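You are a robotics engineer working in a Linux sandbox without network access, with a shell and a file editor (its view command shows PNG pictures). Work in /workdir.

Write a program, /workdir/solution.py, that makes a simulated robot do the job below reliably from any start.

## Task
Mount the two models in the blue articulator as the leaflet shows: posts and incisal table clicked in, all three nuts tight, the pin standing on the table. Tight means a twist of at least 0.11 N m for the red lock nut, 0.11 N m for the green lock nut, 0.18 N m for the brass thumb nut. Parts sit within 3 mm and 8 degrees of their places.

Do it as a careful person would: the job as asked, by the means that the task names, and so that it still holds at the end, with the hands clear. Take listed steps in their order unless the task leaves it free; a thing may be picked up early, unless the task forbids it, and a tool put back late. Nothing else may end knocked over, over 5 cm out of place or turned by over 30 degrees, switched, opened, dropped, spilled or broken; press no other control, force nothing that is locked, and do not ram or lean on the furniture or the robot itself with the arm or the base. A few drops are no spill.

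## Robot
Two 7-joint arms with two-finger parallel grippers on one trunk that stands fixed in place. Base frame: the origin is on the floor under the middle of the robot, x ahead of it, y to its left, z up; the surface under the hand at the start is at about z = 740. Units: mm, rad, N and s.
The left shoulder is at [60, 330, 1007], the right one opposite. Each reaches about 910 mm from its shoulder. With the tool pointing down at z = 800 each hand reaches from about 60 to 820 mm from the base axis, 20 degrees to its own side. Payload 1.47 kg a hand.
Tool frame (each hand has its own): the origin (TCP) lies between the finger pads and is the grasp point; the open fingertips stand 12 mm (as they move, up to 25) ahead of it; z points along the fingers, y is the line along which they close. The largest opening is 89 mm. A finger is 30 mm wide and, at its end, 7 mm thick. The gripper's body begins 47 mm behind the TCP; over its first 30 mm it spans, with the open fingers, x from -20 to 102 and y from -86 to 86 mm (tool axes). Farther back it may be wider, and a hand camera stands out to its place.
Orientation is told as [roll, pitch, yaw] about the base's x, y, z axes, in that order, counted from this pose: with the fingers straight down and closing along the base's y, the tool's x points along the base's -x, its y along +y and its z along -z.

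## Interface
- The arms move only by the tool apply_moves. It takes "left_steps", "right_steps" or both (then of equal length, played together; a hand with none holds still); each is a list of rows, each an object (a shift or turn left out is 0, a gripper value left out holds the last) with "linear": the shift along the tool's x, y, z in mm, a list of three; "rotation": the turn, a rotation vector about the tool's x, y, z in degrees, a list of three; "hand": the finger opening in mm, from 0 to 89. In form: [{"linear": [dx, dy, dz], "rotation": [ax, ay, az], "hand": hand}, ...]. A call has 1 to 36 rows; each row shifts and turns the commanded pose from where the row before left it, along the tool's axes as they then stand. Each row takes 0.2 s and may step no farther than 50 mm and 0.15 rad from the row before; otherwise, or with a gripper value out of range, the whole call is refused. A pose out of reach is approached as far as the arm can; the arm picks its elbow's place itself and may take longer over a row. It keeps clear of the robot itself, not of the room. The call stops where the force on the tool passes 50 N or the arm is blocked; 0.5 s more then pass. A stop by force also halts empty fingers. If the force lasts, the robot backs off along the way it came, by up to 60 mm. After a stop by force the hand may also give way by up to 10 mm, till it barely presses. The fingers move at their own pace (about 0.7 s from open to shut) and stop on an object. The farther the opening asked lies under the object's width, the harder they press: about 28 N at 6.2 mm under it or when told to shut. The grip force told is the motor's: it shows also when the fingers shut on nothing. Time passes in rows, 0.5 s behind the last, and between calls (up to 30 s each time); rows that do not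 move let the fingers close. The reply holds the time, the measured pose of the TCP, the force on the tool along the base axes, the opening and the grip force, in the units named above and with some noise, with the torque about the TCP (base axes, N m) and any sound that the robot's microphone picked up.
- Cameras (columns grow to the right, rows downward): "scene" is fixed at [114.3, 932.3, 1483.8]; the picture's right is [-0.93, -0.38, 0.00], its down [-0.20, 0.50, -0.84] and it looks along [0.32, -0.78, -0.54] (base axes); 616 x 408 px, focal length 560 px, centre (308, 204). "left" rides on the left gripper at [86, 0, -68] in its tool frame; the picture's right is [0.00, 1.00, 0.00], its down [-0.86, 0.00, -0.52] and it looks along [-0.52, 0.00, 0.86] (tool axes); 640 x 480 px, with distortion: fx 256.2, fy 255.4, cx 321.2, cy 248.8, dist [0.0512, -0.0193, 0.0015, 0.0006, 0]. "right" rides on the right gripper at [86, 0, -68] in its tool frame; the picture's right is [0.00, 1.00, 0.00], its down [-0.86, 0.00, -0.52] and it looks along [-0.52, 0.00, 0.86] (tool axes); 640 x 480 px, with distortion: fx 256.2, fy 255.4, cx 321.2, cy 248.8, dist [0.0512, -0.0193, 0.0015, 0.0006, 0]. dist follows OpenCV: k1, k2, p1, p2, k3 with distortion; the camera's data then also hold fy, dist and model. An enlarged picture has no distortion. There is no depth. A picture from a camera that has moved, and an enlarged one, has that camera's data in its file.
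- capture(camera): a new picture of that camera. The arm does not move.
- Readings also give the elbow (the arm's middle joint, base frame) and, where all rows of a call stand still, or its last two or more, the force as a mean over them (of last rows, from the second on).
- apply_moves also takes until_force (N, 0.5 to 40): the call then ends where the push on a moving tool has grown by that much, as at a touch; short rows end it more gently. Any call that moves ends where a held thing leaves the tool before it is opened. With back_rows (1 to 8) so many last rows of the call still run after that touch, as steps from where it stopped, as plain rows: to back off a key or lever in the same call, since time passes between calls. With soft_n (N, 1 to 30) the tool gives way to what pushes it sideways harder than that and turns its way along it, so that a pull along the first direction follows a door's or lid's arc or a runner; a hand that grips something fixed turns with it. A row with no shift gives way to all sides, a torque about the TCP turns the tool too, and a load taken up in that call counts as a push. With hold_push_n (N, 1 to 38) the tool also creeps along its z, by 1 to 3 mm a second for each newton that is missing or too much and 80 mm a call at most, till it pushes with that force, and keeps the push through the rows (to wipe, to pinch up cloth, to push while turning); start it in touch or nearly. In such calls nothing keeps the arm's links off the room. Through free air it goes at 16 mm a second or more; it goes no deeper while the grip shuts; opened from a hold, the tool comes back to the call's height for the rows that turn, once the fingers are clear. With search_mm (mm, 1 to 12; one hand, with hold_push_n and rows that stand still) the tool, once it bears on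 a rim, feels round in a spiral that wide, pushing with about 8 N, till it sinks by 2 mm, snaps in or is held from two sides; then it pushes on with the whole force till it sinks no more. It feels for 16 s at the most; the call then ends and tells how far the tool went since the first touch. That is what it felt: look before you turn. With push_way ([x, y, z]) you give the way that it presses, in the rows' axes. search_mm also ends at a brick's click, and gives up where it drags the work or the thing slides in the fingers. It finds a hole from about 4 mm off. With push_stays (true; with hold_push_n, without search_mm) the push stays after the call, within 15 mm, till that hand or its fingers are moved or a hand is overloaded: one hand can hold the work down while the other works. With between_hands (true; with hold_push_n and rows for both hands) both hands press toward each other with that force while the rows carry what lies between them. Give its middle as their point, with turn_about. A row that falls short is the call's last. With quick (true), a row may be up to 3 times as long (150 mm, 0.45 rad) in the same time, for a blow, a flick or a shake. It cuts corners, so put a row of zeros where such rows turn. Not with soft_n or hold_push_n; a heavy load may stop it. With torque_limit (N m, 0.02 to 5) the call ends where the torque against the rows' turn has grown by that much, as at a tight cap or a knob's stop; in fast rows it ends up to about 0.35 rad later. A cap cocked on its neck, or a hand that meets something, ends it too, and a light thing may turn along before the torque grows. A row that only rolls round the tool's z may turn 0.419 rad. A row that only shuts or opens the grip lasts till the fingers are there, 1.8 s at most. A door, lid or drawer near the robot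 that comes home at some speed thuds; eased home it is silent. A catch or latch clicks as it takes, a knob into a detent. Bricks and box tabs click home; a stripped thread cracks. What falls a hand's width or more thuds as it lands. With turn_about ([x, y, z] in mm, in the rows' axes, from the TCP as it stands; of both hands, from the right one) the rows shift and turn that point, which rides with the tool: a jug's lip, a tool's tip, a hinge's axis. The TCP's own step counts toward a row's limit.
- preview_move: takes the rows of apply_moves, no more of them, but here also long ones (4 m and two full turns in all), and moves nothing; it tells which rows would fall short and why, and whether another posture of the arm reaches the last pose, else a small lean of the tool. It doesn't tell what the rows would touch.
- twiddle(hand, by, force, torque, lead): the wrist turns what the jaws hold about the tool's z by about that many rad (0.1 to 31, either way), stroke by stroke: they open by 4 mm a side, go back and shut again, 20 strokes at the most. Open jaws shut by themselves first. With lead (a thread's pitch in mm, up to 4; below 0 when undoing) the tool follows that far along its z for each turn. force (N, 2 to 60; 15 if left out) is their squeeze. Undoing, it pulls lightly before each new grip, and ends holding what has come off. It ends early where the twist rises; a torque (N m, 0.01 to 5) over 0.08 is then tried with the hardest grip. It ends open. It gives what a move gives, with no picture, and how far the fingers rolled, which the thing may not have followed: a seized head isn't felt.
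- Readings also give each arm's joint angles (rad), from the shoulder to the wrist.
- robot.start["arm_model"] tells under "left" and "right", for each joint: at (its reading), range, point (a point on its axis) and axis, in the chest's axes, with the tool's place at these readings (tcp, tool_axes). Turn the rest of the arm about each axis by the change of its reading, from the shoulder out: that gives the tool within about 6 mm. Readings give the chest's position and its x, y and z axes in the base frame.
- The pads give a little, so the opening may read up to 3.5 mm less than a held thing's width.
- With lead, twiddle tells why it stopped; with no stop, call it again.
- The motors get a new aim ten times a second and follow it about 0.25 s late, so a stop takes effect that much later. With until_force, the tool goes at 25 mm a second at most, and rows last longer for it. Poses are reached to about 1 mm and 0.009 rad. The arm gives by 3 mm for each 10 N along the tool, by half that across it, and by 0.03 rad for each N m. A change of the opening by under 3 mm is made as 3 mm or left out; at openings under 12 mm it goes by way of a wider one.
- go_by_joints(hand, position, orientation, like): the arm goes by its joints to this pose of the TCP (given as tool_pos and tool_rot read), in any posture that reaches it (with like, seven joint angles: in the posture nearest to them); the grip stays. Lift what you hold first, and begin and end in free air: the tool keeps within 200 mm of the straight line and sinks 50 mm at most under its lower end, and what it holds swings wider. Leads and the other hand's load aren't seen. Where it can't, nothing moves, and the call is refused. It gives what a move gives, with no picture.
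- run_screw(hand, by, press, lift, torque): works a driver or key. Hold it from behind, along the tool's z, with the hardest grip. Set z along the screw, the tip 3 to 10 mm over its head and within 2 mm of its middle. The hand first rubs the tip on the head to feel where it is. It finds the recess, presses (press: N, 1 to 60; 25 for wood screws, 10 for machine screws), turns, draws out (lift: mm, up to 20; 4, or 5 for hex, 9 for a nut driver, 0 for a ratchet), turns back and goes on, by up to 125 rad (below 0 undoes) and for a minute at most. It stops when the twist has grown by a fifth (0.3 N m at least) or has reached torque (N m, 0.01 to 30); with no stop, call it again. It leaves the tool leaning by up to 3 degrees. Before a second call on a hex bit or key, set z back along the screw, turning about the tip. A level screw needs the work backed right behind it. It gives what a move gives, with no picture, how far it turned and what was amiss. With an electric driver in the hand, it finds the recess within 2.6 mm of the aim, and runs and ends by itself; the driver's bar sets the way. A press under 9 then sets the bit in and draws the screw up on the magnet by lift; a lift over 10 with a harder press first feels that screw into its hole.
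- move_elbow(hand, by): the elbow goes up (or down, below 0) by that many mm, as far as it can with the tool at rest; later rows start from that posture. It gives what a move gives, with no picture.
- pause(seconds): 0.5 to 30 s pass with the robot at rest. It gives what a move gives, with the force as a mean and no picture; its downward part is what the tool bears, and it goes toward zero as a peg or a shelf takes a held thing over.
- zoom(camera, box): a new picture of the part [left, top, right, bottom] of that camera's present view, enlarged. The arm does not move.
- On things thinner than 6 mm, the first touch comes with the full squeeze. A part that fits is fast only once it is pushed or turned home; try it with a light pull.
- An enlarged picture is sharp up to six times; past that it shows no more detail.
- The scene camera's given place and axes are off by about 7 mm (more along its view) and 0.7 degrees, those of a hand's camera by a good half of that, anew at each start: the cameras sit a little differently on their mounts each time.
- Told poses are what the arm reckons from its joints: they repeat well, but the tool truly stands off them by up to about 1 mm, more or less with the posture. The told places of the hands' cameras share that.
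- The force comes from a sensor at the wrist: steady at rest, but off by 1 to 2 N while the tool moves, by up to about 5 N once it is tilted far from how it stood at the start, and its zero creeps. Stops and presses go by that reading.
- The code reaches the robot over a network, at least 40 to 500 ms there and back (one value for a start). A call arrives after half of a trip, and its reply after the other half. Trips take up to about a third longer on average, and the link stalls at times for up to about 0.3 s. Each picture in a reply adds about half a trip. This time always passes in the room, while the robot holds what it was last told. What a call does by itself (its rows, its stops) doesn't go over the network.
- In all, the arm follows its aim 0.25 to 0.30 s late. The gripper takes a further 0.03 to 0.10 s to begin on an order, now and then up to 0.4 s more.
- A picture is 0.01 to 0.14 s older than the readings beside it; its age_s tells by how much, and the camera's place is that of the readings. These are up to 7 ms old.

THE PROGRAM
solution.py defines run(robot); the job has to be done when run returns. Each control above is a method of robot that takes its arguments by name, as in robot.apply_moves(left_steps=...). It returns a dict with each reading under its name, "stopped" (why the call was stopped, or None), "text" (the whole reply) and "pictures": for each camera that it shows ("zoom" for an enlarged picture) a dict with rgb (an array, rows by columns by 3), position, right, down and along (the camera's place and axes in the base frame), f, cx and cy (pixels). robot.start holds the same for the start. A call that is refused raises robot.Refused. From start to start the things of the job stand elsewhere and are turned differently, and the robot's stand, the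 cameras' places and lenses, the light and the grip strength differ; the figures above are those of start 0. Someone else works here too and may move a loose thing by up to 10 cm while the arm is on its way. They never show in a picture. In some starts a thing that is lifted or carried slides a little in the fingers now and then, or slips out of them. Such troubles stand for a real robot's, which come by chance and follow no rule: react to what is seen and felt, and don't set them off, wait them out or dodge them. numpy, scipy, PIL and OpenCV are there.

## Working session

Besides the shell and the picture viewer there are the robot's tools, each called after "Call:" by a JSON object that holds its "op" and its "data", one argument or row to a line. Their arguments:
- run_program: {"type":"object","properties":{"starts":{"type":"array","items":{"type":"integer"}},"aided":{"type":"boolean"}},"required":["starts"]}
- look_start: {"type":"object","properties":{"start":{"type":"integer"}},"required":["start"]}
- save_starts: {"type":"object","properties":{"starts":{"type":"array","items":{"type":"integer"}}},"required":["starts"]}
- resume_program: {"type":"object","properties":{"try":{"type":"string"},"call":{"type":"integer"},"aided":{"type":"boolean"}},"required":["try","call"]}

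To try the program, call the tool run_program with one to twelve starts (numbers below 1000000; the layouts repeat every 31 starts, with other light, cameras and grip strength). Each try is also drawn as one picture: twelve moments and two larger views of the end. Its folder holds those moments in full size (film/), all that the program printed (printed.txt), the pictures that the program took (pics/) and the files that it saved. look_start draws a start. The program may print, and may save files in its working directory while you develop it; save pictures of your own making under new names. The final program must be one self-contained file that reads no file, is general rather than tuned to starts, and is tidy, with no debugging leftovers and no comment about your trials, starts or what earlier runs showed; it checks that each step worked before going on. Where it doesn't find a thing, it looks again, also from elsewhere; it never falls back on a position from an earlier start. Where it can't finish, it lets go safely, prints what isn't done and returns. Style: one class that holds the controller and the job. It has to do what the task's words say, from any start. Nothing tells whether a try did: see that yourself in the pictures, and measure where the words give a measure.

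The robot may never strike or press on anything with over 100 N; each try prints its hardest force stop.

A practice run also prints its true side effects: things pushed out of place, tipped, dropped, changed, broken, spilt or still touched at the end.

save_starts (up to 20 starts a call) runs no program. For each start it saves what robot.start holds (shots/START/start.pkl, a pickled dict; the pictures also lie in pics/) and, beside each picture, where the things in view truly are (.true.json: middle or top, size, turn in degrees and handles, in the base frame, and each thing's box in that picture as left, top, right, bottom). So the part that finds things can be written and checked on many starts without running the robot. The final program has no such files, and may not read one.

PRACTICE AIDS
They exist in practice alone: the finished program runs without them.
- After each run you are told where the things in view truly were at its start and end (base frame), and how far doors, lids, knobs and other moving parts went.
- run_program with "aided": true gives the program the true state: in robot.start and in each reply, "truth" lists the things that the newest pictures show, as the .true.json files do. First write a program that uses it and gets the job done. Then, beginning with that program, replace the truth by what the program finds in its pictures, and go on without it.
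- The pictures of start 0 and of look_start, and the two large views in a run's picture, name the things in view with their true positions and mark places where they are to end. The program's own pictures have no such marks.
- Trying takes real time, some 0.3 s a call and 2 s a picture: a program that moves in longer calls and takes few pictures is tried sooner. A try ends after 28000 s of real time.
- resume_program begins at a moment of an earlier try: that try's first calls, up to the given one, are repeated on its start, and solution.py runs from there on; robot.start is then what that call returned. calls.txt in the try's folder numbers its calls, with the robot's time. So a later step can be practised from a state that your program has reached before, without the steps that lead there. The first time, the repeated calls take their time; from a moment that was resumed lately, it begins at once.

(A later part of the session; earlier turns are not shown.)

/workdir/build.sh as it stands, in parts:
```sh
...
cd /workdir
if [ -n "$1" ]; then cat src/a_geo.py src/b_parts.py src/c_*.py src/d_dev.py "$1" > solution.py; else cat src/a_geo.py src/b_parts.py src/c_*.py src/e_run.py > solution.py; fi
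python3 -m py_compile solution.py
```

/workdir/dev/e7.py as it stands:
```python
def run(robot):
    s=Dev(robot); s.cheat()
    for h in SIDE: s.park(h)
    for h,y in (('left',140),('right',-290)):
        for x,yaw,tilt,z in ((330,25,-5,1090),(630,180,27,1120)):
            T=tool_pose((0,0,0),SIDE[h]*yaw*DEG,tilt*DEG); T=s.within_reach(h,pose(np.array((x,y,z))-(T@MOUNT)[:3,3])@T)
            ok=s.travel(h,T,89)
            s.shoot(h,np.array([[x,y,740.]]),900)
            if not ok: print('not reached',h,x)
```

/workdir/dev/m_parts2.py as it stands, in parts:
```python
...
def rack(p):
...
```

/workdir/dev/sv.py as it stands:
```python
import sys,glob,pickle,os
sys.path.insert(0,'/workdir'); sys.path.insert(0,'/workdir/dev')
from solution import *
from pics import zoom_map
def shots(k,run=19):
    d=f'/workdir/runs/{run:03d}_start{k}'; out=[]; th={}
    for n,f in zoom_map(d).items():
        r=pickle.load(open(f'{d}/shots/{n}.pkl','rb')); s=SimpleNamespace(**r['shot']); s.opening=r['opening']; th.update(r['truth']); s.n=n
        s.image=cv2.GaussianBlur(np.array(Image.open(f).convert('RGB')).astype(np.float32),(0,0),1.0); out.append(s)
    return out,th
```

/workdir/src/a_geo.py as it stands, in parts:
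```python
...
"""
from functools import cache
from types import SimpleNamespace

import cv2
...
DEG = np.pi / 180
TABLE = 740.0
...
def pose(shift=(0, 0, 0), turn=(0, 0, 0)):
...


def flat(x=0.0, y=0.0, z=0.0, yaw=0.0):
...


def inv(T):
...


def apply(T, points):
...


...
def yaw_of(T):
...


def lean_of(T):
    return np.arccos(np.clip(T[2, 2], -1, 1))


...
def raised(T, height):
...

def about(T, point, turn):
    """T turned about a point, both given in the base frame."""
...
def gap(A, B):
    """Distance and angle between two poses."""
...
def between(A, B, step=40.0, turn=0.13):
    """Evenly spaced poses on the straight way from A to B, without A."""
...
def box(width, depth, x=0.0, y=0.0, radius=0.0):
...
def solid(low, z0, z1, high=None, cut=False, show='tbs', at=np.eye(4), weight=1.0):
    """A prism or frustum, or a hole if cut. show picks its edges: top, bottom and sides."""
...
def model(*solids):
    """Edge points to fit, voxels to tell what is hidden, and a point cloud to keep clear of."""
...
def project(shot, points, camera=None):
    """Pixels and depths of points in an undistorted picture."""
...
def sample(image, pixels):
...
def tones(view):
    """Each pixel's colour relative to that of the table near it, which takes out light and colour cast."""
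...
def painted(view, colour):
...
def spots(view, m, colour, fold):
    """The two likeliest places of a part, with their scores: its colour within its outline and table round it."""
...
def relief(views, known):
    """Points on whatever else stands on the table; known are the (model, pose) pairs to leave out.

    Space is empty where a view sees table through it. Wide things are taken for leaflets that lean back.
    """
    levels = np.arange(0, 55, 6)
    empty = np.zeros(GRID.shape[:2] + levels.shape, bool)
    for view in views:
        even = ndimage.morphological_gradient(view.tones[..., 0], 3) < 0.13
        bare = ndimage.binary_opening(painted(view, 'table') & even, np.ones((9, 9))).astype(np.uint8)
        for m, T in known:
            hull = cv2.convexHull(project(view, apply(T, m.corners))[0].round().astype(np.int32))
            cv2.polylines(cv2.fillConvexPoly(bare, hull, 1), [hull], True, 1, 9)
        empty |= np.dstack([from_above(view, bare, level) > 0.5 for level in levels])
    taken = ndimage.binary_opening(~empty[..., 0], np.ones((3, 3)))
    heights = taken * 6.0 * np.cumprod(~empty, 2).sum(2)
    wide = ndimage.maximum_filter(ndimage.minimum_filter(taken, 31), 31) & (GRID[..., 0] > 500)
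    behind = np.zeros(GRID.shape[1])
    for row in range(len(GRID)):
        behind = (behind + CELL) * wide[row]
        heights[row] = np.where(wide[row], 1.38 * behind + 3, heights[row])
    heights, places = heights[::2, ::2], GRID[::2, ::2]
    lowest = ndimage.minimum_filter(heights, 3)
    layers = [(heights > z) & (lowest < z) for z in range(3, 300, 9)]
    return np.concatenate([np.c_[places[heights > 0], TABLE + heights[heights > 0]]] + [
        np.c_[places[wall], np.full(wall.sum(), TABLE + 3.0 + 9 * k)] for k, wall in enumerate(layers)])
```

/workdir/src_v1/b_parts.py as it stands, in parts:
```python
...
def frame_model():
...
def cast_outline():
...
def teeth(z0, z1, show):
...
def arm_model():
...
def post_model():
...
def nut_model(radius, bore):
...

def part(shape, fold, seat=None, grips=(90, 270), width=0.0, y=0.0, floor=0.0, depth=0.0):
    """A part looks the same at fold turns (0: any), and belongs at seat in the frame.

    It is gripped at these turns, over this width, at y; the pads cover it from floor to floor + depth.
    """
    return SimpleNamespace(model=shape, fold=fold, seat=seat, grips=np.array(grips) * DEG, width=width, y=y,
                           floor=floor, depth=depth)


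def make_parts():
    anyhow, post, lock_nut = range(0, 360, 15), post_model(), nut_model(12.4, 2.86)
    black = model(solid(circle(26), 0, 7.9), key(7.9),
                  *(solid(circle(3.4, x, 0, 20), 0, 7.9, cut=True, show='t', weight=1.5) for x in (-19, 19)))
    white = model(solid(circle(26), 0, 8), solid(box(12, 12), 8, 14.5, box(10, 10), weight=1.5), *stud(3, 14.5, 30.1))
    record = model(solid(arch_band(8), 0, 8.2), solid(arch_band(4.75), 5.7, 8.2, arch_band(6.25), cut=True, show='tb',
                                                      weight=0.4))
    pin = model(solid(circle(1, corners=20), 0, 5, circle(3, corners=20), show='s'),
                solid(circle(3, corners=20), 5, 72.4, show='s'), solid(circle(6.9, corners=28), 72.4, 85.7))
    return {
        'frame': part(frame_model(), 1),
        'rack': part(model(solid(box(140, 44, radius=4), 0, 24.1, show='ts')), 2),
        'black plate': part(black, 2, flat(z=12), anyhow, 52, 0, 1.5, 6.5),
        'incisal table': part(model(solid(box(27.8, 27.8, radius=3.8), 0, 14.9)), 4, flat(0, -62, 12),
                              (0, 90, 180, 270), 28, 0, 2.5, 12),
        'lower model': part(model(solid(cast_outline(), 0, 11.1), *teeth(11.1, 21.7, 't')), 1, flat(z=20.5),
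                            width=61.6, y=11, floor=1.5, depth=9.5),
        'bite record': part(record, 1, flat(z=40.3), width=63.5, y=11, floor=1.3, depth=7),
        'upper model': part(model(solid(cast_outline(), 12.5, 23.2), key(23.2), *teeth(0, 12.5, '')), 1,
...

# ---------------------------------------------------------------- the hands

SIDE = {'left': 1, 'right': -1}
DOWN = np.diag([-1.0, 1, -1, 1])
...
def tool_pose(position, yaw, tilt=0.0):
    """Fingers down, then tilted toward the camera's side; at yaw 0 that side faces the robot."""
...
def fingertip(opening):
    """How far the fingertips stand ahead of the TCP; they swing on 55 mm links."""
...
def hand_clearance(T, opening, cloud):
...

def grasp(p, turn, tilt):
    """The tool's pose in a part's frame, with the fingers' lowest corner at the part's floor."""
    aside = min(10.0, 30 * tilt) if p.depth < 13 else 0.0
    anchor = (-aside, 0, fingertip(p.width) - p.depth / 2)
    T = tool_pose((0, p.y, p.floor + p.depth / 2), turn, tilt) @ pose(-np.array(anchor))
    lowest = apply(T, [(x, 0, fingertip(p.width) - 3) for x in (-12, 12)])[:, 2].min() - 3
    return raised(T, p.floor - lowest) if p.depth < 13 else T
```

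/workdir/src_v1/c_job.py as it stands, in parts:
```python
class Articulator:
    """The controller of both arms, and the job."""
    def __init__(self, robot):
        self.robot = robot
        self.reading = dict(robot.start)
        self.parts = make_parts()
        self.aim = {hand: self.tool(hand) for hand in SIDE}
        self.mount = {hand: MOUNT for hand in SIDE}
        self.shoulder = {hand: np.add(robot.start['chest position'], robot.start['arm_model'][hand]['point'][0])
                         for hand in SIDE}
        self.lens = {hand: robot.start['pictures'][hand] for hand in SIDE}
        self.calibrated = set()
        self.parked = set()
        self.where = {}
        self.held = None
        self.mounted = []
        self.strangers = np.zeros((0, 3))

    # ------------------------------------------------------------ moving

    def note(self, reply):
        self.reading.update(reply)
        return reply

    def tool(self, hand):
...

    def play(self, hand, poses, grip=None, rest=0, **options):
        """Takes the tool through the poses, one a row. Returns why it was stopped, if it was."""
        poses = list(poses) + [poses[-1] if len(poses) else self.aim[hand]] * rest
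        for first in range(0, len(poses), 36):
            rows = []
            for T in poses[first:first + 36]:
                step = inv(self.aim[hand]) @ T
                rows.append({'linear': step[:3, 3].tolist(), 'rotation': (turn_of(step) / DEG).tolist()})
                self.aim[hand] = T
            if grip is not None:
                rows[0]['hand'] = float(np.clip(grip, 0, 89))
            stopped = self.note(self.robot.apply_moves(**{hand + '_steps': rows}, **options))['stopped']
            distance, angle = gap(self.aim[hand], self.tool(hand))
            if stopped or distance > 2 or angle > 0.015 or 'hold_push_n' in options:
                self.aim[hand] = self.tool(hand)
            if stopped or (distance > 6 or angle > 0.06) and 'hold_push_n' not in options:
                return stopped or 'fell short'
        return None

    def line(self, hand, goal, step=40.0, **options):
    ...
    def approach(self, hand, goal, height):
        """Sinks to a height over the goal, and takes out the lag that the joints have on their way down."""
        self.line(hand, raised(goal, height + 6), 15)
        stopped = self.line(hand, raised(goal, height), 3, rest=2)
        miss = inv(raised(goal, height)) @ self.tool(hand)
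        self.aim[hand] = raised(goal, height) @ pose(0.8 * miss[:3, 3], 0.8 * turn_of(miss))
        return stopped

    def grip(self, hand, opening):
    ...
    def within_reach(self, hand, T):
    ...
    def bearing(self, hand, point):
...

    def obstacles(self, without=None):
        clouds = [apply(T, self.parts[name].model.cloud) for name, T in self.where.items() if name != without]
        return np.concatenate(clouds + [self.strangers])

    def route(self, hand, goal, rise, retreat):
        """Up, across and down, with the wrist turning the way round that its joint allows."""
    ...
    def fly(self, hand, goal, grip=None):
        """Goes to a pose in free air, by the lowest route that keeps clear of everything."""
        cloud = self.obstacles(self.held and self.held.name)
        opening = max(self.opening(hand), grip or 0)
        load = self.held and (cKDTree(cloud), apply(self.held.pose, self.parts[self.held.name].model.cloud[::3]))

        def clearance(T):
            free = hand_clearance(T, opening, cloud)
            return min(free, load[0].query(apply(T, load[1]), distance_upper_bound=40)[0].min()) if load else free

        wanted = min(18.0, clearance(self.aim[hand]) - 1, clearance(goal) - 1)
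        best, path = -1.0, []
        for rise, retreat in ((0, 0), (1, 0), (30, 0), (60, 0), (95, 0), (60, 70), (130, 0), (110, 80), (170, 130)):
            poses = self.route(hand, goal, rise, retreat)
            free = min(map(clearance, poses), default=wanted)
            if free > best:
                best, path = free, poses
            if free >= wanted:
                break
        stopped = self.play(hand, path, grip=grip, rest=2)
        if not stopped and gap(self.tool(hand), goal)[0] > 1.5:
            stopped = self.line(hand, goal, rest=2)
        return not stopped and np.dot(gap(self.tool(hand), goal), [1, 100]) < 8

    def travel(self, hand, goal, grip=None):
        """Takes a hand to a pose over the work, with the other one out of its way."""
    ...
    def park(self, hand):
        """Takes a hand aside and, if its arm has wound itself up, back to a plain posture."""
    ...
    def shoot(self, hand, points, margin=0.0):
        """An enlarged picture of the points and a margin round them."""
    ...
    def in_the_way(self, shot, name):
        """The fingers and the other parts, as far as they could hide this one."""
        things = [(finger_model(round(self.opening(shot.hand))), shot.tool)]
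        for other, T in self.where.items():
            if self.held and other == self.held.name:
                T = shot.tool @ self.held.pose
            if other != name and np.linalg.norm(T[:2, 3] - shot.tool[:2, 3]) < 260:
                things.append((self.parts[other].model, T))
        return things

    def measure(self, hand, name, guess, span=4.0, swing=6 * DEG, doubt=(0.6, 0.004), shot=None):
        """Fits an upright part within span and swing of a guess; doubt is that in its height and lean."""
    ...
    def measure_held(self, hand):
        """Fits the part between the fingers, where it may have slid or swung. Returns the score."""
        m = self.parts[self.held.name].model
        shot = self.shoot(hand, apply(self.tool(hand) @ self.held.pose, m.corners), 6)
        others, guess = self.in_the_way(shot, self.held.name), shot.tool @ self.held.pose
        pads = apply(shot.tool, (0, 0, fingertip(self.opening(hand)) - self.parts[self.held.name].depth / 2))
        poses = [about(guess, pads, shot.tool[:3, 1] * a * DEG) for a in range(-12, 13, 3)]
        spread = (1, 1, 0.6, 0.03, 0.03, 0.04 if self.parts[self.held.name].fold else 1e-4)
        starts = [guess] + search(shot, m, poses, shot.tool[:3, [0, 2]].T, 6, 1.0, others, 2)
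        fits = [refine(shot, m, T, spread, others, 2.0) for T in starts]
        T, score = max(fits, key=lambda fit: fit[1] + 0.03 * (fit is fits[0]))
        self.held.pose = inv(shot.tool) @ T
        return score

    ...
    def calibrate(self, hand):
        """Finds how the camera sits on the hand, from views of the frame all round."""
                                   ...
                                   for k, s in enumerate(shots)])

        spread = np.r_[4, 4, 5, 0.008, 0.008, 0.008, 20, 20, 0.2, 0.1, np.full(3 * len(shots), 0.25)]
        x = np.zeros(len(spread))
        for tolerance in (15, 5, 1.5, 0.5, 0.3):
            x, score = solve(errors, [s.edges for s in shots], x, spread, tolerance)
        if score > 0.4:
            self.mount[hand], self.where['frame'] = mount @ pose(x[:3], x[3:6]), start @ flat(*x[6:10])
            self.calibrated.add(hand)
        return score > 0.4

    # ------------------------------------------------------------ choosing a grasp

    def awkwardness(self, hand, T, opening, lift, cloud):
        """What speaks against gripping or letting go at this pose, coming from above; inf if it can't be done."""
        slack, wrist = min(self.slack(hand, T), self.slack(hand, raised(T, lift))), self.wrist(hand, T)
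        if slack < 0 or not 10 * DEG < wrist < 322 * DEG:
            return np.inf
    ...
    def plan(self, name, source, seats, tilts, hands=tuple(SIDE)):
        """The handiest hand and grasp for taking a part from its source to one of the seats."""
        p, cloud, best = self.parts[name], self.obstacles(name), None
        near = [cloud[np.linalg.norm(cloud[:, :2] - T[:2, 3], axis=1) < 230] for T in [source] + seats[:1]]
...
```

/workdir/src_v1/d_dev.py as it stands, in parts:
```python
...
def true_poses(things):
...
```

View /tmp/m.png

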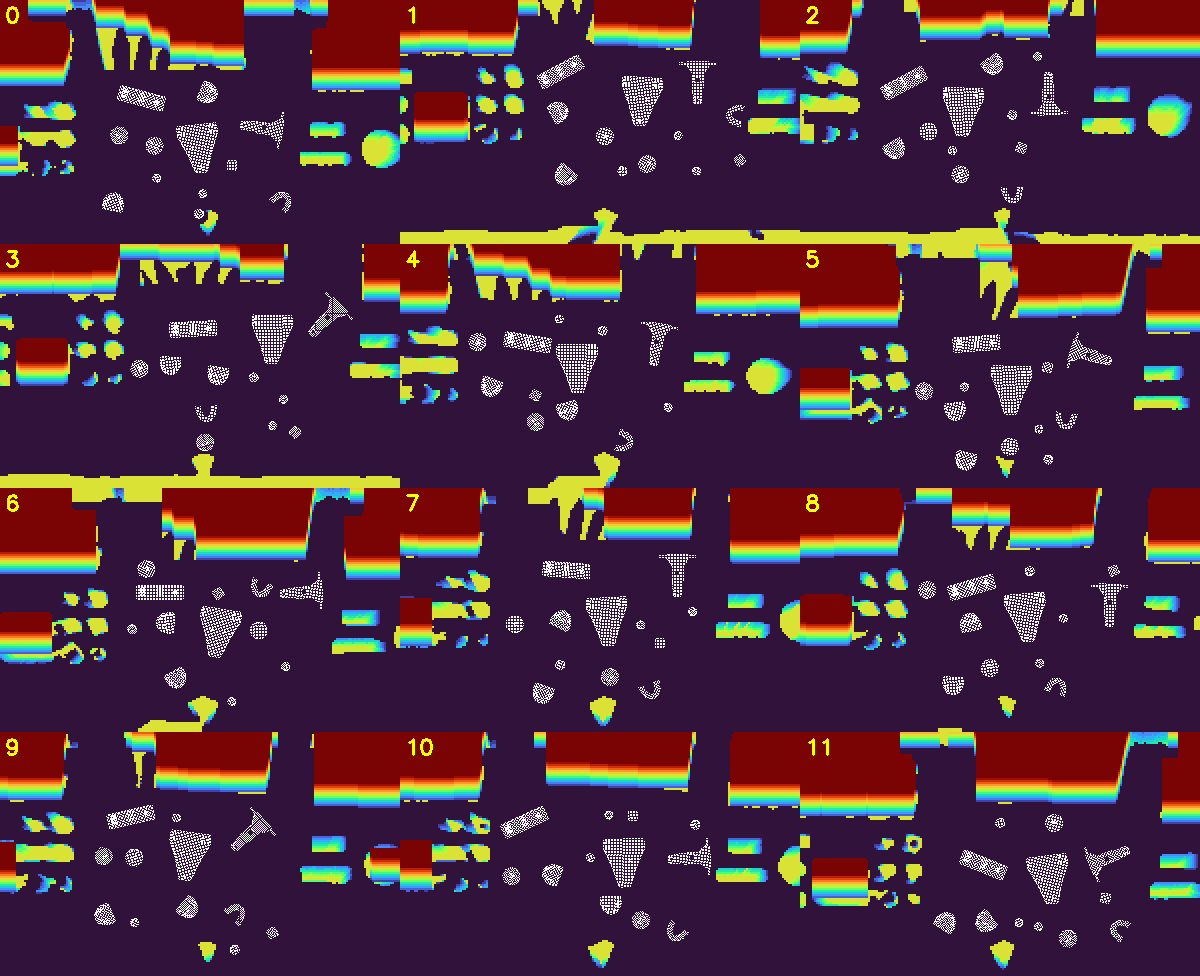

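```bash
cd /workdir && python3 - <<'E'
s=open('src/a_geo.py').read()
s=s.replace('''    taken = ndimage.binary_opening(~empty[..., 0], np.ones((3, 3)))
    heights = taken * 6.0 * np.cumprod(~empty, 2).sum(2)
''','''    taken = ndimage.binary_opening(~empty[..., 0], np.ones((3, 3)))
    heights = ndimage.maximum_filter(taken * 6.0 * np.cumprod(~empty, 2).sum(2), 7) * taken
    heights = ndimage.grey_closing(heights, 7)
''')
s=s.replace('''def lean_of(T):''','''def upright(T):
    """The pose that a part would have there if it stood flat on the table."""
    return flat(*T[:2, 3], TABLE, yaw_of(T))


def lean_of(T):''')
open('src/a_geo.py','w').write(s)

s=open('src/b_parts.py').read()
a,b=s.index("def part(shape"),s.index("def make_parts")
s=s[:a]+'''def holds(turns, width, floor, depth, x=0.0, y=0.0):
    """Ways to grip a part: across this width at x, y, with the pads covering it from floor to floor + depth."""
    return [SimpleNamespace(turn=turn * DEG, width=width, floor=floor, depth=depth, x=x, y=y) for turn in turns]


def part(shape, fold, colour, seat=None, grips=(), spare=(), entry=9, tilt=16, rest=0.0):
    """A part looks the same at fold turns (0: any), and belongs at seat in the frame.

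    It is set in with one of its grips, the hand leaning by tilt degrees at most; spare grips serve to move it about.
    On its way in it may touch from the height entry on, and until it is fastened it stands rest above its seat.
    """
    return SimpleNamespace(model=shape, fold=fold, colour=colour, seat=seat, grips=list(grips), spare=list(spare),
                           entry=entry, tilt=tilt, rest=rest)


'''+s[b:]
s=s.replace("    anyhow, post, lock_nut = range(0, 360, 15), post_model(), nut_model(12.4, 2.86)\n",
"    anyhow, across, along = range(0, 360, 15), (90, 270), (0, 180)\n    post, lock_nut = post_model(), nut_model(12.4, 2.86)\n")
a,b=s.index("    return {\n"),s.index("# ---------------------------------------------------------------- the hands")
s=s[:a]+'''    sockets = [h for x in (-46, 46) for h in holds(across + along, 22.8, 13.5, 7.4, x, 50)]
    corners = holds((40, 220), 63, 1.3, 7, -7.5, -1.5) + holds((140, 320), 63, 1.3, 7, 7.5, -1.5)
    return {
        'frame': part(frame_model(), 1, 'blue', spare=sockets),
        'rack': part(model(solid(box(140, 44, radius=4), 0, 24.1, show='ts')), 2, 'white'),
        'black plate': part(black, 2, 'black', flat(z=12), holds(anyhow, 52, 1.5, 6.5)),
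        'incisal table': part(model(solid(box(27.8, 27.8, radius=3.8), 0, 14.9)), 4, 'black', flat(0, -62, 12),
                              holds(across + along, 27.8, 2.5, 12), entry=10, rest=1),
        'lower model': part(model(solid(cast_outline(), 0, 11.1), *teeth(11.1, 21.7, 't')), 1, 'yellow', flat(z=20.5),
                            holds(across, 61.6, 1.5, 9.5, y=11), holds(along, 53, 1.5, 9.5, y=-0.9)),
        'bite record': part(record, 1, 'purple', flat(z=40.3), holds(across, 63.5, 1.3, 7, y=11), corners),
        'upper model': part(model(solid(cast_outline(), 12.5, 23.2), key(23.2), *teeth(0, 12.5, '')), 1, 'mint',
                            flat(z=45.7), holds(across, 61.6, 12, 11, y=11), holds(along, 53, 12, 11, y=-0.9)),
        'white plate': part(white, 4, 'white', flat(z=69.1), holds(anyhow, 52, 1.5, 6.5), tilt=0),
        'green post': part(post, 1, 'green', flat(46, 50, 4), holds(across, 13.8, 47, 30, y=1), entry=24, tilt=40, rest=1.8),
        'red post': part(post, 1, 'red', flat(-46, 50, 4), holds(across, 13.8, 47, 30, y=1), entry=24, tilt=40, rest=1.8),
        'upper arm': part(arm_model(), 1, 'blue', flat(z=76.5), holds(across, 33.8, 1.3, 6.7, y=3),
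                          holds((0, 30, 150, 180, 210, 330), 16, 9.3, 6.9, y=-62), entry=27),
        'green nut': part(lock_nut, 0, 'green', flat(46, 60.2, 85.8), holds(anyhow, 24.8, 4, 10), entry=18, tilt=0, rest=4.7),
        'red nut': part(lock_nut, 0, 'red', flat(-46, 60.2, 85.8), holds(anyhow, 24.8, 4, 10), entry=18, tilt=0, rest=4.7),
        'brass nut': part(nut_model(13.9, 3.37), 0, 'yellow', flat(z=84.5), holds(anyhow, 27.8, 4, 10), entry=20, tilt=0,
                          rest=6.3),
        'pin': part(pin, 0, 'black', flat(0, -62, 27), holds(anyhow, 13.8, 71.5, 14), entry=72, tilt=40),
    }


ORDER = ('black plate', 'incisal table', 'lower model', 'bite record', 'upper model', 'white plate', 'green post',
         'red post', 'upper arm', 'green nut', 'red nut', 'brass nut', 'pin')
RACKED = {'green post': flat(-52, 0, 6.4), 'red post': flat(0, 0, 6.4), 'pin': flat(48, 0, 6.4)}
CLICKS = {'incisal table': 14.9, 'green post': 81.8, 'red post': 81.8}  # the height of the face to press on
THREADS = {'green nut': (0.8, 0.2), 'red nut': (0.8, 0.2), 'brass nut': (1.0, 0.27)}  # pitch, and twist in N m


'''+s[b:]
a=s.index("def grasp(p, turn, tilt):")
s=s[:a]+'''def grasp(hold, tilt):
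    """The tool's pose in a part's frame; on a low part the fingers' lowest corner is at the hold's floor."""
    aside = min(10.0, 30 * tilt) if hold.depth < 13 else 0.0
    anchor = (-aside, 0, fingertip(hold.width) - hold.depth / 2)
    T = tool_pose((hold.x, hold.y, hold.floor + hold.depth / 2), hold.turn, tilt) @ pose(-np.array(anchor))
    lowest = apply(T, [(x, 0, fingertip(hold.width) - 3) for x in (-12, 12)])[:, 2].min() - 3
    return raised(T, hold.floor - lowest) if hold.depth < 13 else T


'''
open('src/b_parts.py','w').write(s)

s=open('src/c_job.py').read()
s=s.replace('''        self.strangers = np.zeros((0, 3))
''','''        self.strangers = np.zeros((0, 3))
        self.snapped = False
        self.bias = 0.0
''').replace("        self.calibrated = set()\n","").replace("            self.calibrated.add(hand)\n","")
s=s.replace('''        self.reading.update(reply)
''','''        self.reading.update(reply)
        self.snapped |= 'snap' in str(reply.get('heard'))
''')
s=s.replace('''        cloud = self.obstacles(self.held and self.held.name)
        opening = max(self.opening(hand), grip or 0)
        load = self.held and (cKDTree(cloud), apply(self.held.pose, self.parts[self.held.name].model.cloud[::3]))
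''','''        cloud, opening = self.obstacles(), max(self.opening(hand), grip or 0)
        load = self.holding(hand) and (cKDTree(cloud), apply(self.held.pose, self.parts[self.held.name].model.cloud[::3]))
''')
s=s.replace('''    def play(self, hand''','''    def holding(self, hand):
        return self.held is not None and self.held.hand == hand

    def play(self, hand''')
s=s.replace('''        for other, T in self.where.items():
            if self.held and other == self.held.name:
                T = shot.tool @ self.held.pose
''','''        carried = {self.held.name: shot.tool @ self.held.pose} if self.holding(shot.hand) else {}
        for other, T in {**self.where, **carried}.items():
''')
s=s.replace("self.parts[self.held.name].depth / 2","self.held.hold.depth / 2")
s=s.replace('''        miss = inv(raised(goal, height)) @ self.tool(hand)
''','''        miss, self.bias = inv(raised(goal, height)) @ self.tool(hand), self.force(hand)[2]
''')
s=s[:s.index("    # ------------------------------------------------------------ choosing a grasp")]
s+='''    # ------------------------------------------------------------ finding

    def survey(self, names, everywhere=False):
        """Looks over the table for these parts, first where the first one was. Returns the wide views."""
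        before, quality, views = dict(self.where), dict.fromkeys(names, 0.0), []
        stations = [('left', 420, 150), ('left', 680, 150), ('right', 420, -290), ('right', 680, -290)]
        if not everywhere and names[0] in before:
            stations.sort(key=lambda s: np.linalg.norm(before[names[0]][:2, 3] - s[1:] - (60, 0)))
        further = [('right', 540, -70), ('left', 540, 330), ('right', 540, -460), ('left', 330, -60)]
        for hand, x, y in stations + further:
            if min(quality.values()) > 0.2 and (len(views) >= len(stations) or not everywhere):
                break
            T = tool_pose((0, 0, 0), np.pi, 27 * DEG)
            T = self.within_reach(hand, pose((x, y, TABLE + 380) - apply(T, self.mount[hand][:3, 3])) @ T)
            if not self.travel(hand, T, None if self.holding(hand) else 89):
                continue
            view = self.shoot(hand, np.array([[x, y, TABLE]]), 900)
            view.tones = tones(view)
            views.append(view)
            for name in names:
                p = self.parts[name]
                for likeness, guess in spots(view, p.model, p.colour, p.fold):
                    if name == 'rack':
                        likeness, guess = self.face_rack(view, likeness, guess, before)
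                    known = quality[name] > 0.3 and gap(guess, self.where[name])[0] < 25
                    if likeness > max(0.35, quality[name]) and not known:
                        swing = 12 * DEG if np.ptp(p.model.corners) > 100 else np.pi
                        T, score, _ = self.measure(hand, name, guess, 16, swing, (3, 0.01))
                        if score > FAIR and likeness * score > quality[name]:
                            quality[name] = likeness * score
                            self.settle(name, upright(T))
        missing = [name for name in names if not quality[name]]
        if missing:
            raise RuntimeError('cannot find the ' + ' or the '.join(missing))
        return views

    def face_rack(self, view, likeness, guess, before):
        """Tells the rack from other white bars, and which way round it stands, by the posts in it."""
        posts = [name for name in ('green post', 'red post') if name not in self.mounted]
        turns = [guess, guess @ flat(yaw=np.pi)]
        if not posts:
            T = min(turns, key=lambda T: gap(T, before['rack'])[1])
            return 1.5 * likeness * (gap(T, before['rack'])[0] < 130), T
        shares = []
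        for T in turns:
            pixels = [project(view, apply(T @ RACKED[name], [[(x, y, 65) for x in (-12, -6, 0, 6, 12) for y in (-12, 0, 12)]]))[0]
                      for name in posts]
            shares.append(np.mean([min(1.0, 5 * sample(painted(view, self.parts[name].colour).astype(np.float32), at).mean())
                                   for name, at in zip(posts, pixels)]))
        return 1.8 * likeness * max(shares), turns[np.argmax(shares)]

    def settle(self, name, T):
        """Notes where a part stands, and with it what it carries."""
        if name == 'frame':
            self.where.update({rider: T @ inv(self.where[name]) @ self.where[rider] for rider in self.mounted})
        if name == 'rack':
            taken = self.mounted + [self.held and self.held.name]
            self.where.update({rider: T @ slot for rider, slot in RACKED.items() if rider not in taken})
        self.where[name] = T

    def map_table(self, names):
        """Finds these parts, and takes everything else on the table as something to keep clear of."""
        views = self.survey(names, everywhere=True)
        self.strangers = relief(views, [(self.parts[name].model, self.where[name]) for name in names])

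    def locate(self, hand, name):
        """Measures a part from where the hand is. Tells if it was there; if not, it is looked for."""
        guess = self.where[name]
        on_table = guess[2, 3] < TABLE + 1
        for span, swing in ((5, 6 * DEG), (16, 25 * DEG)):
            T, score, _ = self.measure(hand, name, guess, span, swing, (0.6, 0.004) if on_table else (0.8, 0.03))
            if score > GOOD:
                self.settle(name, upright(T) if on_table else T)
                return True
        self.survey(['rack' if name in RACKED else name])
        return False

    # ------------------------------------------------------------ choosing a grasp

    def awkwardness(self, hand, T, opening, lift, cloud):
        """What speaks against gripping or letting go at this pose, coming from above; inf if it can't be done."""
        slack, wrist = min(self.slack(hand, T), self.slack(hand, raised(T, lift))), self.wrist(hand, T)
        if slack < 0 or not 10 * DEG < wrist < 322 * DEG:
            return np.inf
        lowest = apply(T, [(x, 0, fingertip(opening)) for x in (-15, 15)])[:, 2].min()
        cloud = cloud[cloud[:, 2] > lowest - 1]
        free = min(hand_clearance(raised(T, h), opening, cloud) for h in (0, lift / 2, lift))
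        if free < 1.5:
            return np.inf
        return 60 / free + 30 / (slack + 8) + 0.15 * max(0.0, abs(wrist / DEG - 165) - 125)

    def plan(self, name, source, targets, grips, tilt, ignore=()):
        """The handiest hand, hold and grasp for taking a part from its source to one of the targets."""
        cloud, best = self.obstacles(name, *ignore), None
        near = [cloud[np.linalg.norm(cloud[:, :2] - T[:2, 3], axis=1) < 230] for T in [source] + targets[:1]]
        lift = max(40, self.parts[name].entry + 8)
        for lean, hand, hold in product(range(0, tilt + 1, 4), SIDE, grips):
            G = grasp(hold, lean * DEG)
            cost = lean + (hand in self.parked) + 0.7 * min(gap(self.aim[hand], source @ G)[1], 1.0)
            if best and cost > best.cost:
                continue
            cost += self.awkwardness(hand, source @ G, min(89, hold.width + 12), 40, near[0])
            for target in targets if cost < (best.cost if best else np.inf) else []:
                total = cost + self.awkwardness(hand, target @ G, hold.width + 7, lift, near[1])
                if total < (best.cost if best else np.inf):
                    best = SimpleNamespace(cost=total, name=name, hand=hand, hold=hold, grasp=G, target=target)
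        return best

    def seats(self, name):
        """All the poses that count as a part's seat."""
        fold = self.parts[name].fold or 12
        return [self.where['frame'] @ self.parts[name].seat @ flat(yaw=2 * np.pi * k / fold) for k in range(fold)]

    def plan_mounting(self, name, source):
        return self.plan(name, source, self.seats(name), self.parts[name].grips, self.parts[name].tilt)

    def clearings(self, name, shun=()):
        """Free places for a part in easy reach, best first, each as its poses at twelve turns."""
        places = np.array(list(product(range(390, 640, 20), range(-380, 340, 20))), float)
        cloud = np.concatenate([self.obstacles(name), *shun])
        room = cKDTree(cloud[:, :2]).query(places)[0] - np.linalg.norm(self.parts[name].model.corners[:, :2], axis=1).max()
        merit = np.where(room > 8, np.minimum(room, 55), -np.inf)
        merit -= 0.08 * np.linalg.norm(places - (480, self.where['frame'][1, 3] / 2), axis=1)
        while np.isfinite(merit.max()):
            place = places[merit.argmax()]
            merit[np.linalg.norm(places - place, axis=1) < 70] = -np.inf
            yield [flat(*place, TABLE, yaw * DEG) for yaw in range(0, 360, 30)]

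    # ------------------------------------------------------------ handling

    def push(self, hand, force, **options):
        """Presses straight down for a moment, giving way sideways."""
        options = options or {'soft_n': 2 if force > 10 else 1}
        return self.play(hand, [], rest=10, hold_push_n=float(np.clip(force + self.bias, 1, 38)),
                         push_way=(-self.aim[hand][2, :3]).tolist(), **options)

    def touch(self, hand, goal, height, force=5):
        """Sinks from a height over the goal till something bears the hand."""
        self.approach(hand, goal, height)
        return self.line(hand, raised(self.aim[hand], -height - 8), 1.5, until_force=force)

    def rise(self, hand, height, **options):
        return self.line(hand, self.within_reach(hand, raised(self.aim[hand], height)), 10, rest=1, **options)

    def pick(self, plan):
        """Looks at the part once more and grips it. Tells if the fingers have it."""
        name, hand, width = plan.name, plan.hand, plan.hold.width
        seen = self.where[name]
        self.travel(hand, self.within_reach(hand, raised(seen @ plan.grasp, 75)), 89)
        if not self.locate(hand, name):
            return False
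        goal = self.where[name] @ plan.grasp
        if np.dot(gap(seen, self.where[name]), [1, 40]) > 8 or self.slack(hand, raised(goal, 40)) < -5:
            return False
        self.grip(hand, width + 12)
        self.fly(hand, raised(goal, 40))
        if not self.line(hand, goal, 5, until_force=6, rest=1):
            self.grip(hand, 0)
            if -5 < self.opening(hand) - width < 2.5:
                self.held = SimpleNamespace(name=name, hand=hand, hold=plan.hold, source=self.where.pop(name))
                self.held.pose = inv(self.tool(hand)) @ self.held.source
                return True
            self.grip(hand, width + 12)
        self.rise(hand, 60)
        return False

    def still_held(self):
        """Tells if the part is between the fingers and, if so, how it sits. If it has gone, it is looked for."""
        name, hand = self.held.name, self.held.hand
        if self.opening(hand) > self.held.hold.width - 7:
            self.measure_held(hand)
            return True
        self.where[name], self.held = upright(self.tool(hand) @ self.held.pose), None
        self.survey([name])
        return False

    def carry(self, target):
        """Takes the held part over a target. Tells if it is still held there."""
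        hand, height = self.held.hand, max(55, self.parts[self.held.name].entry + 20)
        self.travel(hand, self.within_reach(hand, raised(target @ inv(self.held.pose), height)))
        return self.still_held()

    def let_go(self, lift=True):
        name, hand = self.held.name, self.held.hand
        self.where[name] = self.tool(hand) @ self.held.pose
        self.grip(hand, self.held.hold.width + 8)
        self.held = None
        if lift:
            self.rise(hand, 35)
            self.rise(hand, 35)
            self.grip(hand, 89)

    def put_down(self, target):
        """Stands the held part on the table, or back in the rack."""
        name, hand = self.held.name, self.held.hand
        if self.carry(target):
            self.touch(hand, target @ inv(self.held.pose), 25 if name in RACKED else 6, 4)
            self.let_go()
            if name not in RACKED:
                self.where[name] = upright(self.where[name])

    def put_back(self):
        """Gets rid of the held part, at a free place."""
        name, hand, tool = self.held.name, self.held.hand, inv(self.held.pose)
        cloud = self.obstacles()
        for targets in [] if name in RACKED else self.clearings(name):
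            costs = [self.awkwardness(hand, T @ tool, self.held.hold.width + 8, 40, cloud) for T in targets]
            if np.isfinite(min(costs)):
                return self.put_down(targets[np.argmin(costs)])
        return self.put_down(self.held.source)

    def set_aside(self, name, shun=()):
        """Moves a part to a free place from which it can be mounted, clear of the shunned points."""
        p = self.parts[name]
        for targets in self.clearings(name, shun):
            if not len(shun):
                targets = [T for T in targets if self.plan(name, T, self.seats(name), p.grips, 0)]
            plan = targets and self.plan(name, self.where[name], targets, p.grips + p.spare, 44)
            if plan:
                if self.pick(plan):
                    self.rise(plan.hand, 40)
                    self.put_down(plan.target)
                return
        raise RuntimeError(f'cannot get hold of the {name}')

    # ------------------------------------------------------------ bringing the frame within reach

    def workable(self, frame, margin):
        """Tells if a hand can stand straight over each lock nut with the frame at this pose."""
        over = [frame @ self.parts[name].seat @ grasp(self.parts[name].grips[0], 0) for name in ('green nut', 'red nut')]
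        return all(max(self.slack(hand, raised(T, 40)) for hand in SIDE) > margin for T in over)

    def plan_shift(self):
        """The shortest way to a workable pose of the frame: that pose, the ground swept and the parts in the way."""
        frame, outline = self.where['frame'], self.parts['frame'].model.cloud
        outline, best = outline[outline[:, 2] < 3], None
        loose = [name for name in self.where if name not in self.mounted and name not in RACKED and name != 'frame']
        clouds = {name: apply(self.where[name], self.parts[name].model.cloud) for name in loose}
        fixed = cKDTree(np.r_[self.strangers, clouds.pop('rack')][:, :2])
        trees = {name: cKDTree(cloud[:, :2]) for name, cloud in clouds.items()}
        steps = product(range(-150, 1, 5), range(-90, 91, 10), range(-20, 21, 10))
        for cost, (x, y, yaw) in sorted((np.hypot(x, y) + 0.8 * abs(yaw), (x, y, yaw)) for x, y, yaw in steps):
            if best and cost > best[0]:
                break
            goal = pose((x, y, 0)) @ frame @ flat(yaw=yaw * DEG)
            if not self.workable(goal, 5):
                continue
            swept = np.concatenate([apply(T, outline) for T in between(frame, goal, 15) or [goal]])
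            if fixed.query(swept[:, :2], distance_upper_bound=14)[0].min() > 14:
                blockers = [name for name, tree in trees.items() if tree.query(swept[:, :2], distance_upper_bound=14)[0].min() < 14]
                if not best or cost + 30 * len(blockers) < best[0]:
                    best = (cost + 30 * len(blockers), goal, swept, blockers)
        if not best:
            raise RuntimeError('there is no room for the frame within reach')
        return best[1:]

    def shift_frame(self):
        """Slides the frame toward the robot, by one of its sockets, if its nuts would be out of reach."""
        for _ in range(10):
            if self.workable(self.where['frame'], 1):
                return
            goal, swept, blockers = self.plan_shift()
            if blockers:
                self.set_aside(blockers[0], [swept])
                continue
            plan = self.plan('frame', self.where['frame'], [goal], self.parts['frame'].spare, 32)
            if not plan:
                break
            if self.pick(plan):
                self.line(plan.hand, goal @ inv(self.held.pose), 3, rest=2)
                moved, self.where['frame'] = self.tool(plan.hand) @ self.held.pose, self.held.source
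                self.grip(plan.hand, plan.hold.width + 10)
                self.held = None
                self.settle('frame', upright(moved))
                self.rise(plan.hand, 75)
                self.grip(plan.hand, 89)
                self.locate(plan.hand, 'frame')
        raise RuntimeError('cannot bring the frame within reach')

    # ------------------------------------------------------------ mounting

    def offset(self, seat):
        """How far the held part stands above its seat, and how far to the side."""
        shift = (inv(seat) @ self.tool(self.held.hand) @ self.held.pose)[:3, 3]
        return shift[2], np.hypot(*shift[:2])

    def set_in(self, plan):
        """Lowers the held part into its seat. Tells if it went down as far as it should; if not, it is put back."""
        name, hand, p = plan.name, plan.hand, self.parts[plan.name]
        place, force = inv(self.where['frame']) @ plan.target, 3 if name in THREADS or name == 'pin' else 8
        for attempt in range(6):
            if not self.carry(self.where['frame'] @ place):
                return False
            if not self.locate(hand, 'frame'):
                continue
            seat = self.where['frame'] @ place
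            goal = seat @ inv(self.held.pose)
            if self.slack(hand, raised(goal, p.entry + 6)) < -5:
                break
            self.touch(hand, goal, p.entry)
            self.push(hand, force)
            crosswise = name == 'white plate' and 2.5 < self.offset(seat)[0] < 6.5
            if self.offset(seat)[0] > p.rest + 1.8 and not crosswise and (attempt or name.endswith('post')):
                self.push(hand, 10, search_mm=4)
                self.push(hand, force)
            high, aside = self.offset(seat)
            if -2 < high - p.rest * (name not in CLICKS) and high < p.rest + 1.8 and aside < 3.5:
                return True
            self.rise(hand, p.entry + 10 - min(high, p.entry))
            if crosswise:
                place = min((place @ flat(yaw=way * np.pi / 2) for way in (-1, 1)),
                            key=lambda T: abs(self.wrist(hand, self.where['frame'] @ T @ inv(self.held.pose)) - 165 * DEG))
        self.put_back()
        return False

    def feel_top(self, name, top):
        """Sets nearly shut fingers on a face of a mounted part. Returns the hand, and the pose for a seated part."""
        face, cloud = self.where['frame'] @ self.parts[name].seat, self.obstacles(name)
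        poses = [face @ tool_pose((0, 0, top + fingertip(8)), turn * DEG) for turn in (90, 270)]
        hand, goal = min(product(SIDE, poses), key=lambda way: self.awkwardness(*way, 8, 30, cloud) + 5 * (way[0] in self.parked)
                         + gap(self.aim[way[0]], way[1])[1])
        self.travel(hand, self.within_reach(hand, raised(goal, 45)))
        self.grip(hand, 8)
        self.touch(hand, goal, 16)
        return hand, goal

    def press_home(self, name):
        """Presses a part from above, harder and harder, till it clicks."""
        for _ in range(3):
            if self.snapped:
                break
            hand, _ = self.feel_top(name, CLICKS[name])
            for force in (12, 22, 31, 38, 38):
                if not self.snapped:
                    self.push(hand, force)
            self.push(hand, 1, soft_n=2)
            self.rise(hand, 35)
            self.rise(hand, 35, grip=89)
            self.locate(hand, 'frame')
        return self.snapped

    def roll(self, hand, angle, step, **options):
        turns = np.linspace(0, angle, int(abs(angle) / step) + 2)[1:]
        return self.play(hand, [self.aim[hand] @ flat(yaw=turn) for turn in turns], **options)

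    def tighten(self, hand, name):
        """Runs a nut down its stud and gives it its twist. Tells if it is then down and tight."""
        (pitch, twist), hold = THREADS[name], self.parts[name].grips[0]
        nut = (self.where['frame'] @ self.parts[name].seat)[:3, 3]
        height = self.where[name][2, 3] + hold.floor + fingertip(hold.width)
        axis = tool_pose((*nut[:2], height), self.bearing(hand, nut) + SIDE[hand] * 165 * DEG)
        self.grip(hand, hold.width + 14)
        self.play(hand, self.route(hand, axis, 0, 0), rest=2)
        self.grip(hand, 0)
        self.push(hand, 3)
        for _ in range(4):
            reply = self.note(self.robot.twiddle(hand=hand, by=31, force=15, torque=0.08, lead=pitch))
            self.aim[hand] = self.tool(hand)
            if reply['stopped'] or self.aim[hand][2, 3] < height - self.parts[name].rest - 2:
                break
        tight = False
        for _ in range(4):
            self.grip(hand, hold.width + 12)
            self.roll(hand, -0.9, 0.2)
            self.grip(hand, 0)
            self.push(hand, 8, soft_n=2)
            tight = 'torque' in str(self.roll(hand, 0.87, 0.025, hold_push_n=8, torque_limit=twist))
            if tight:
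                break
        self.grip(hand, hold.width + 12)
        self.rise(hand, 35)
        self.rise(hand, 35, grip=89)
        self.locate(hand, 'frame')
        hand, goal = self.feel_top(name, 14.2)
        high = self.tool(hand)[2, 3] - goal[2, 3]
        self.rise(hand, 35)
        self.rise(hand, 35, grip=89)
        return tight and abs(high) < 2

    def sits(self, hand, name):
        """Tells if a part is seen in its seat."""
        self.locate(hand, 'frame')
        seat = min(self.seats(name), key=lambda T: gap(T, self.where[name])[1])
        T, score, _ = self.measure(hand, name, seat, 4, doubt=(1.5, 0.02))
        distance, angle = gap(T, seat)
        self.where[name] = T if score > FAIR else seat
        return score < FAIR or distance < 3 and angle < 7 * DEG

    def install(self, name):
        """Takes one part to its seat and fastens it there."""
        for _ in range(10):
            self.shift_frame()
            plan = self.plan_mounting(name, self.where[name])
            if not plan:
                self.set_aside(name)
                continue
            if not self.pick(plan):
                continue
            self.snapped = False
            self.rise(plan.hand, 40)
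            if not self.set_in(plan):
                continue
            self.let_go(lift=name not in THREADS)
            self.mounted.append(name)
            if name in THREADS and not self.tighten(plan.hand, name):
                raise RuntimeError(f'the {name} does not tighten')
            if name in CLICKS and not self.press_home(name):
                raise RuntimeError(f'the {name} does not click in')
            hand = next(hand for hand in SIDE if hand not in self.parked)
            if self.sits(hand, name):
                return
            self.mounted.remove(name)
        raise RuntimeError(f'the {name} does not go into its seat')

    def prepare(self):
        """Finds the frame, calibrates both cameras on it, and then finds all the rest."""
        for hand in SIDE:
            self.park(hand)
        self.map_table(['frame'])
        for hand in SIDE:
            for attempt in range(3):
                if self.calibrate(hand):
                    break
                self.survey(['frame'])
        self.map_table([name for name in self.parts if name not in RACKED])

    def run(self):
        try:
            self.prepare()
            for name in ORDER:
                self.install(name)
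            print('All parts are mounted.')
        except (RuntimeError, self.robot.Refused) as trouble:
            print(f'Stopped: {trouble}. Not done:', ', '.join(name for name in ORDER if name not in self.mounted))
            if self.held:
                self.put_back()
        for hand in SIDE:
            self.park(hand)
'''
s=s.replace('''    def obstacles(self, without=None):
        clouds = [apply(T, self.parts[name].model.cloud) for name, T in self.where.items() if name != without]''','''    def obstacles(self, *without):
        clouds = [apply(T, self.parts[name].model.cloud) for name, T in self.where.items() if name not in without]''')
s=s.replace("def plan(self, name, source, targets, grips, tilt, ignore=()):","def plan(self, name, source, targets, grips, tilt):").replace("self.obstacles(name, *ignore)","self.obstacles(name)")
s="GOOD, FAIR = 0.38, 0.3  # shares of a model's edges that a sure and a likely fit meet\n\n\n"+s
open('src/c_job.py','w').write(s)
s=open('src/a_geo.py').read()
s=s.replace("from functools import cache\n","from functools import cache\nfrom itertools import product\n")
open('src/a_geo.py','w').write(s)
open('src/e_run.py','w').write('''

def run(robot):
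    Articulator(robot).run()
''')
E
./build.sh dev/e7.py
cat > /tmp/t3.py <<'E'
import sys; sys.path.insert(0,'/workdir/dev')
from sv import *
from reach1 import load
for k in map(int,sys.argv[1:]):
    r,th=load(k); a=Articulator(r); W=true_poses(th.values()); W['rack']=upright(W['red post']); a.where=W; a.parked={'left','right'}
    if k<12:
        S,_=shots(k)
        for s in S: s.tones=tones(s)
        c=relief(S,[(a.parts[n].model,T) for n,T in W.items() if n not in RACKED]); a.strangers=c[c[:,0]>400]
    else: a.strangers=np.array([[2000,0,740.]])
    out=[]; t=time.time()
    def aside(n,shun=()):
        p=a.parts[n]
        for i,targets in enumerate(a.clearings(n,shun)):
            if not len(shun): targets=[T for T in targets if a.plan(n,T,a.seats(n),p.grips,0)]
            pl=targets and a.plan(n,a.where[n],targets,p.grips+p.spare,44)
            if pl: out.append(f'[aside {n} {pl.hand[0]} {lean_of(pl.grasp@DOWN)/DEG:.0f}{" spare" if any(pl.hold is h for h in p.spare) else ""} c{pl.cost:.0f} #{i}]'); a.where[n]=pl.target; return
        out.append(f'[FAIL aside {n}]'); a.where.pop(n)
    while not a.workable(a.where['frame'],1):
        goal,swept,bl=a.plan_shift()
        if bl: aside(bl[0],[swept]); continue
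        pl=a.plan('frame',a.where['frame'],[goal],a.parts['frame'].spare,32)
        out.append(f'[DRAG {(goal[:2,3]-a.where["frame"][:2,3]).round()} {yaw_of(inv(a.where["frame"])@goal)/DEG:.0f} {pl and (pl.hand[0],round(lean_of(pl.grasp@DOWN)/DEG),round(pl.cost))}]'); a.where['frame']=goal
    for n in ORDER:
        if n not in a.where: continue
        pl=a.plan_mounting(n,a.where[n])
        if not pl and n not in RACKED: aside(n); pl=n in a.where and a.plan_mounting(n,a.where[n])
        if not pl: out.append('FAIL '+n); continue
        out.append(f'{n.split()[0][:3]}{n.split()[-1][0]}:{pl.hand[0]}{lean_of(pl.grasp@DOWN)/DEG:.0f}/{pl.cost-lean_of(pl.grasp@DOWN)/DEG:.0f}'); a.where[n]=pl.target; a.mounted.append(n)
    print(k,*out,f'({time.time()-t:.0f}s)',flush=True)
E
export OMP_NUM_THREADS=1; (python3 /tmp/t3.py 0 1 2 3 4 5 6 7 > /tmp/a.txt 2>&1 &  python3 /tmp/t3.py 8 9 10 11 12 13 14 15 > /tmp/b.txt 2>&1; wait); cat /tmp/a.txt /tmp/b.txt
```

```text
0 blap:r0/6 inct:r0/7 lowm:r0/5 bitr:r0/3 uppm:r4/12 whip:l0/6 grep:l4/16 redp:l0/16 uppa:r0/8 gren:r0/7 redn:l0/8 bran:r0/6 pinp:l0/6 (1s)
1 [DRAG [-45. -10.] -0 ('r', 0, 6)] blap:r0/7 inct:r0/8 lowm:r0/6 bitr:r0/10 [aside upper model l 0 spare c5 #0] uppm:r0/7 whip:r0/6 grep:r32/29 redp:r32/29 uppa:r4/10 gren:r0/8 redn:r0/10 bran:r0/7 pinp:l28/14 (1s)
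2 [DRAG [-55. -30.] 0 ('l', 4, 10)] blap:r0/7 inct:r0/7 lowm:l0/6 bitr:l0/4 [aside upper model r 32 c38 #0] uppm:l0/4 whip:l0/6 grep:l4/15 redp:l4/18 uppa:r0/9 [aside green nut r 24 c32 #0] gren:r0/9 redn:l0/13 bran:r0/12 pinp:l8/7 (3s)
3 [DRAG [-45.   0.] -0 ('r', 4, 11)] blap:r0/6 inct:r0/8 lowm:r16/11 bitr:r0/4 uppm:r0/5 [aside white plate l 0 c5 #0] whip:r0/5 grep:r20/17 redp:r12/20 uppa:r12/9 gren:r0/11 redn:r0/9 bran:r0/11 pinp:r8/8 (2s)
4 [DRAG [-10. -10.] 0 ('r', 0, 8)] blap:l0/7 inct:l0/7 lowm:l0/8 bitr:r0/5 uppm:l0/9 whip:l0/10 grep:l8/16 redp:l0/18 uppa:r0/8 gren:r0/9 [aside red nut l 16 c27 #0] redn:l0/9 [aside brass nut r 32 c43 #0] bran:r0/7 pinp:l0/6 (7s)
5 blap:r0/6 inct:r0/8 lowm:r0/6 bitr:r0/5 uppm:r0/5 whip:l0/8 grep:l12/16 redp:l8/18 uppa:r0/7 gren:r0/8 redn:r0/8 bran:r0/6 pinp:r4/7 (1s)
6 blap:r0/6 inct:r0/10 lowm:r0/6 bitr:r0/11 uppm:l0/13 [aside white plate l 8 c43 #0] whip:r0/5 grep:l16/17 redp:l4/18 uppa:r0/9 gren:r0/7 redn:r0/7 bran:l0/9 pinp:l4/7 (3s)
7 blap:r0/6 inct:r0/8 lowm:r0/6 bitr:r0/4 uppm:r0/5 whip:l0/7 grep:l16/19 redp:l16/17 uppa:r0/10 gren:r0/8 redn:r0/10 bran:r0/6 pinp:r16/7 (1s)
8 blap:r0/6 inct:r0/12 lowm:r0/6 bitr:r0/4 uppm:r0/6 [aside white plate l 0 c9 #0] whip:r0/5 grep:r12/18 redp:r12/17 uppa:r0/8 gren:r0/9 redn:r0/10 [aside brass nut r 4 c15 #0] bran:r0/7 pinp:r8/7 (6s)
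9 [DRAG [-15.  10.] 10 ('r', 0, 5)] blap:l0/7 inct:r0/7 lowm:l0/6 bitr:r0/4 uppm:r0/6 whip:l0/7 grep:l8/17 redp:l4/19 uppa:r0/9 [aside green nut l 16 c40 #0] gren:r0/9 redn:l0/8 bran:r0/6 pinp:l12/6 (3s)
10 blap:r0/6 inct:r4/11 lowm:r0/9 bitr:r0/3 uppm:r0/5 [aside white plate l 0 c4 #0] whip:r0/5 grep:l32/29 redp:l12/18 uppa:r0/11 [aside green nut r 8 c17 #0] gren:r0/7 redn:r0/10 bran:r0/8 pinp:l8/7 (5s)
11 blap:r0/6 inct:r0/8 lowm:r0/8 bitr:r0/4 uppm:r0/4 whip:r0/8 grep:r0/14 redp:r0/16 uppa:r0/11 gren:r0/8 redn:r0/7 [aside brass nut r 8 c16 #0] bran:r0/7 pinp:r0/5 (4s)
12 blap:r0/6 inct:r0/7 lowm:r0/8 bitr:r0/3 uppm:r0/5 whip:r0/5 grep:l28/24 redp:l4/19 uppa:r0/7 gren:r0/6 redn:r0/10 bran:r0/11 pinp:l4/6 (1s)
13 blap:l0/6 inct:r0/7 lowm:l0/7 [aside bite record r 16 spare c25 #0] bitr:l0/5 uppm:l0/5 [aside white plate l 8 c15 #0] whip:l0/5 grep:l4/16 redp:l0/17 uppa:r0/8 gren:r0/9 redn:l0/9 bran:r0/7 pinp:l0/5 (3s)
14 [DRAG [-50. -20.] 20 ('r', 4, 10)] blap:l0/6 [aside incisal table r 28 c35 #0] inct:l0/8 lowm:r0/6 bitr:l0/5 [aside upper model l 0 spare c5 #0] uppm:l0/4 whip:r0/6 grep:l12/18 redp:l0/17 uppa:r0/11 [aside green nut r 12 c18 #0] gren:r0/9 redn:l0/18 bran:r0/12 pinp:l0/5 (4s)
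15 [DRAG [-45.  30.] 10 ('r', 0, 5)] blap:l0/5 inct:r0/7 lowm:l0/6 bitr:l0/7 uppm:l0/10 whip:l0/8 grep:l4/17 redp:l0/16 uppa:r0/8 gren:r0/8 redn:l0/10 bran:r0/7 pinp:l0/6 (1s)
```

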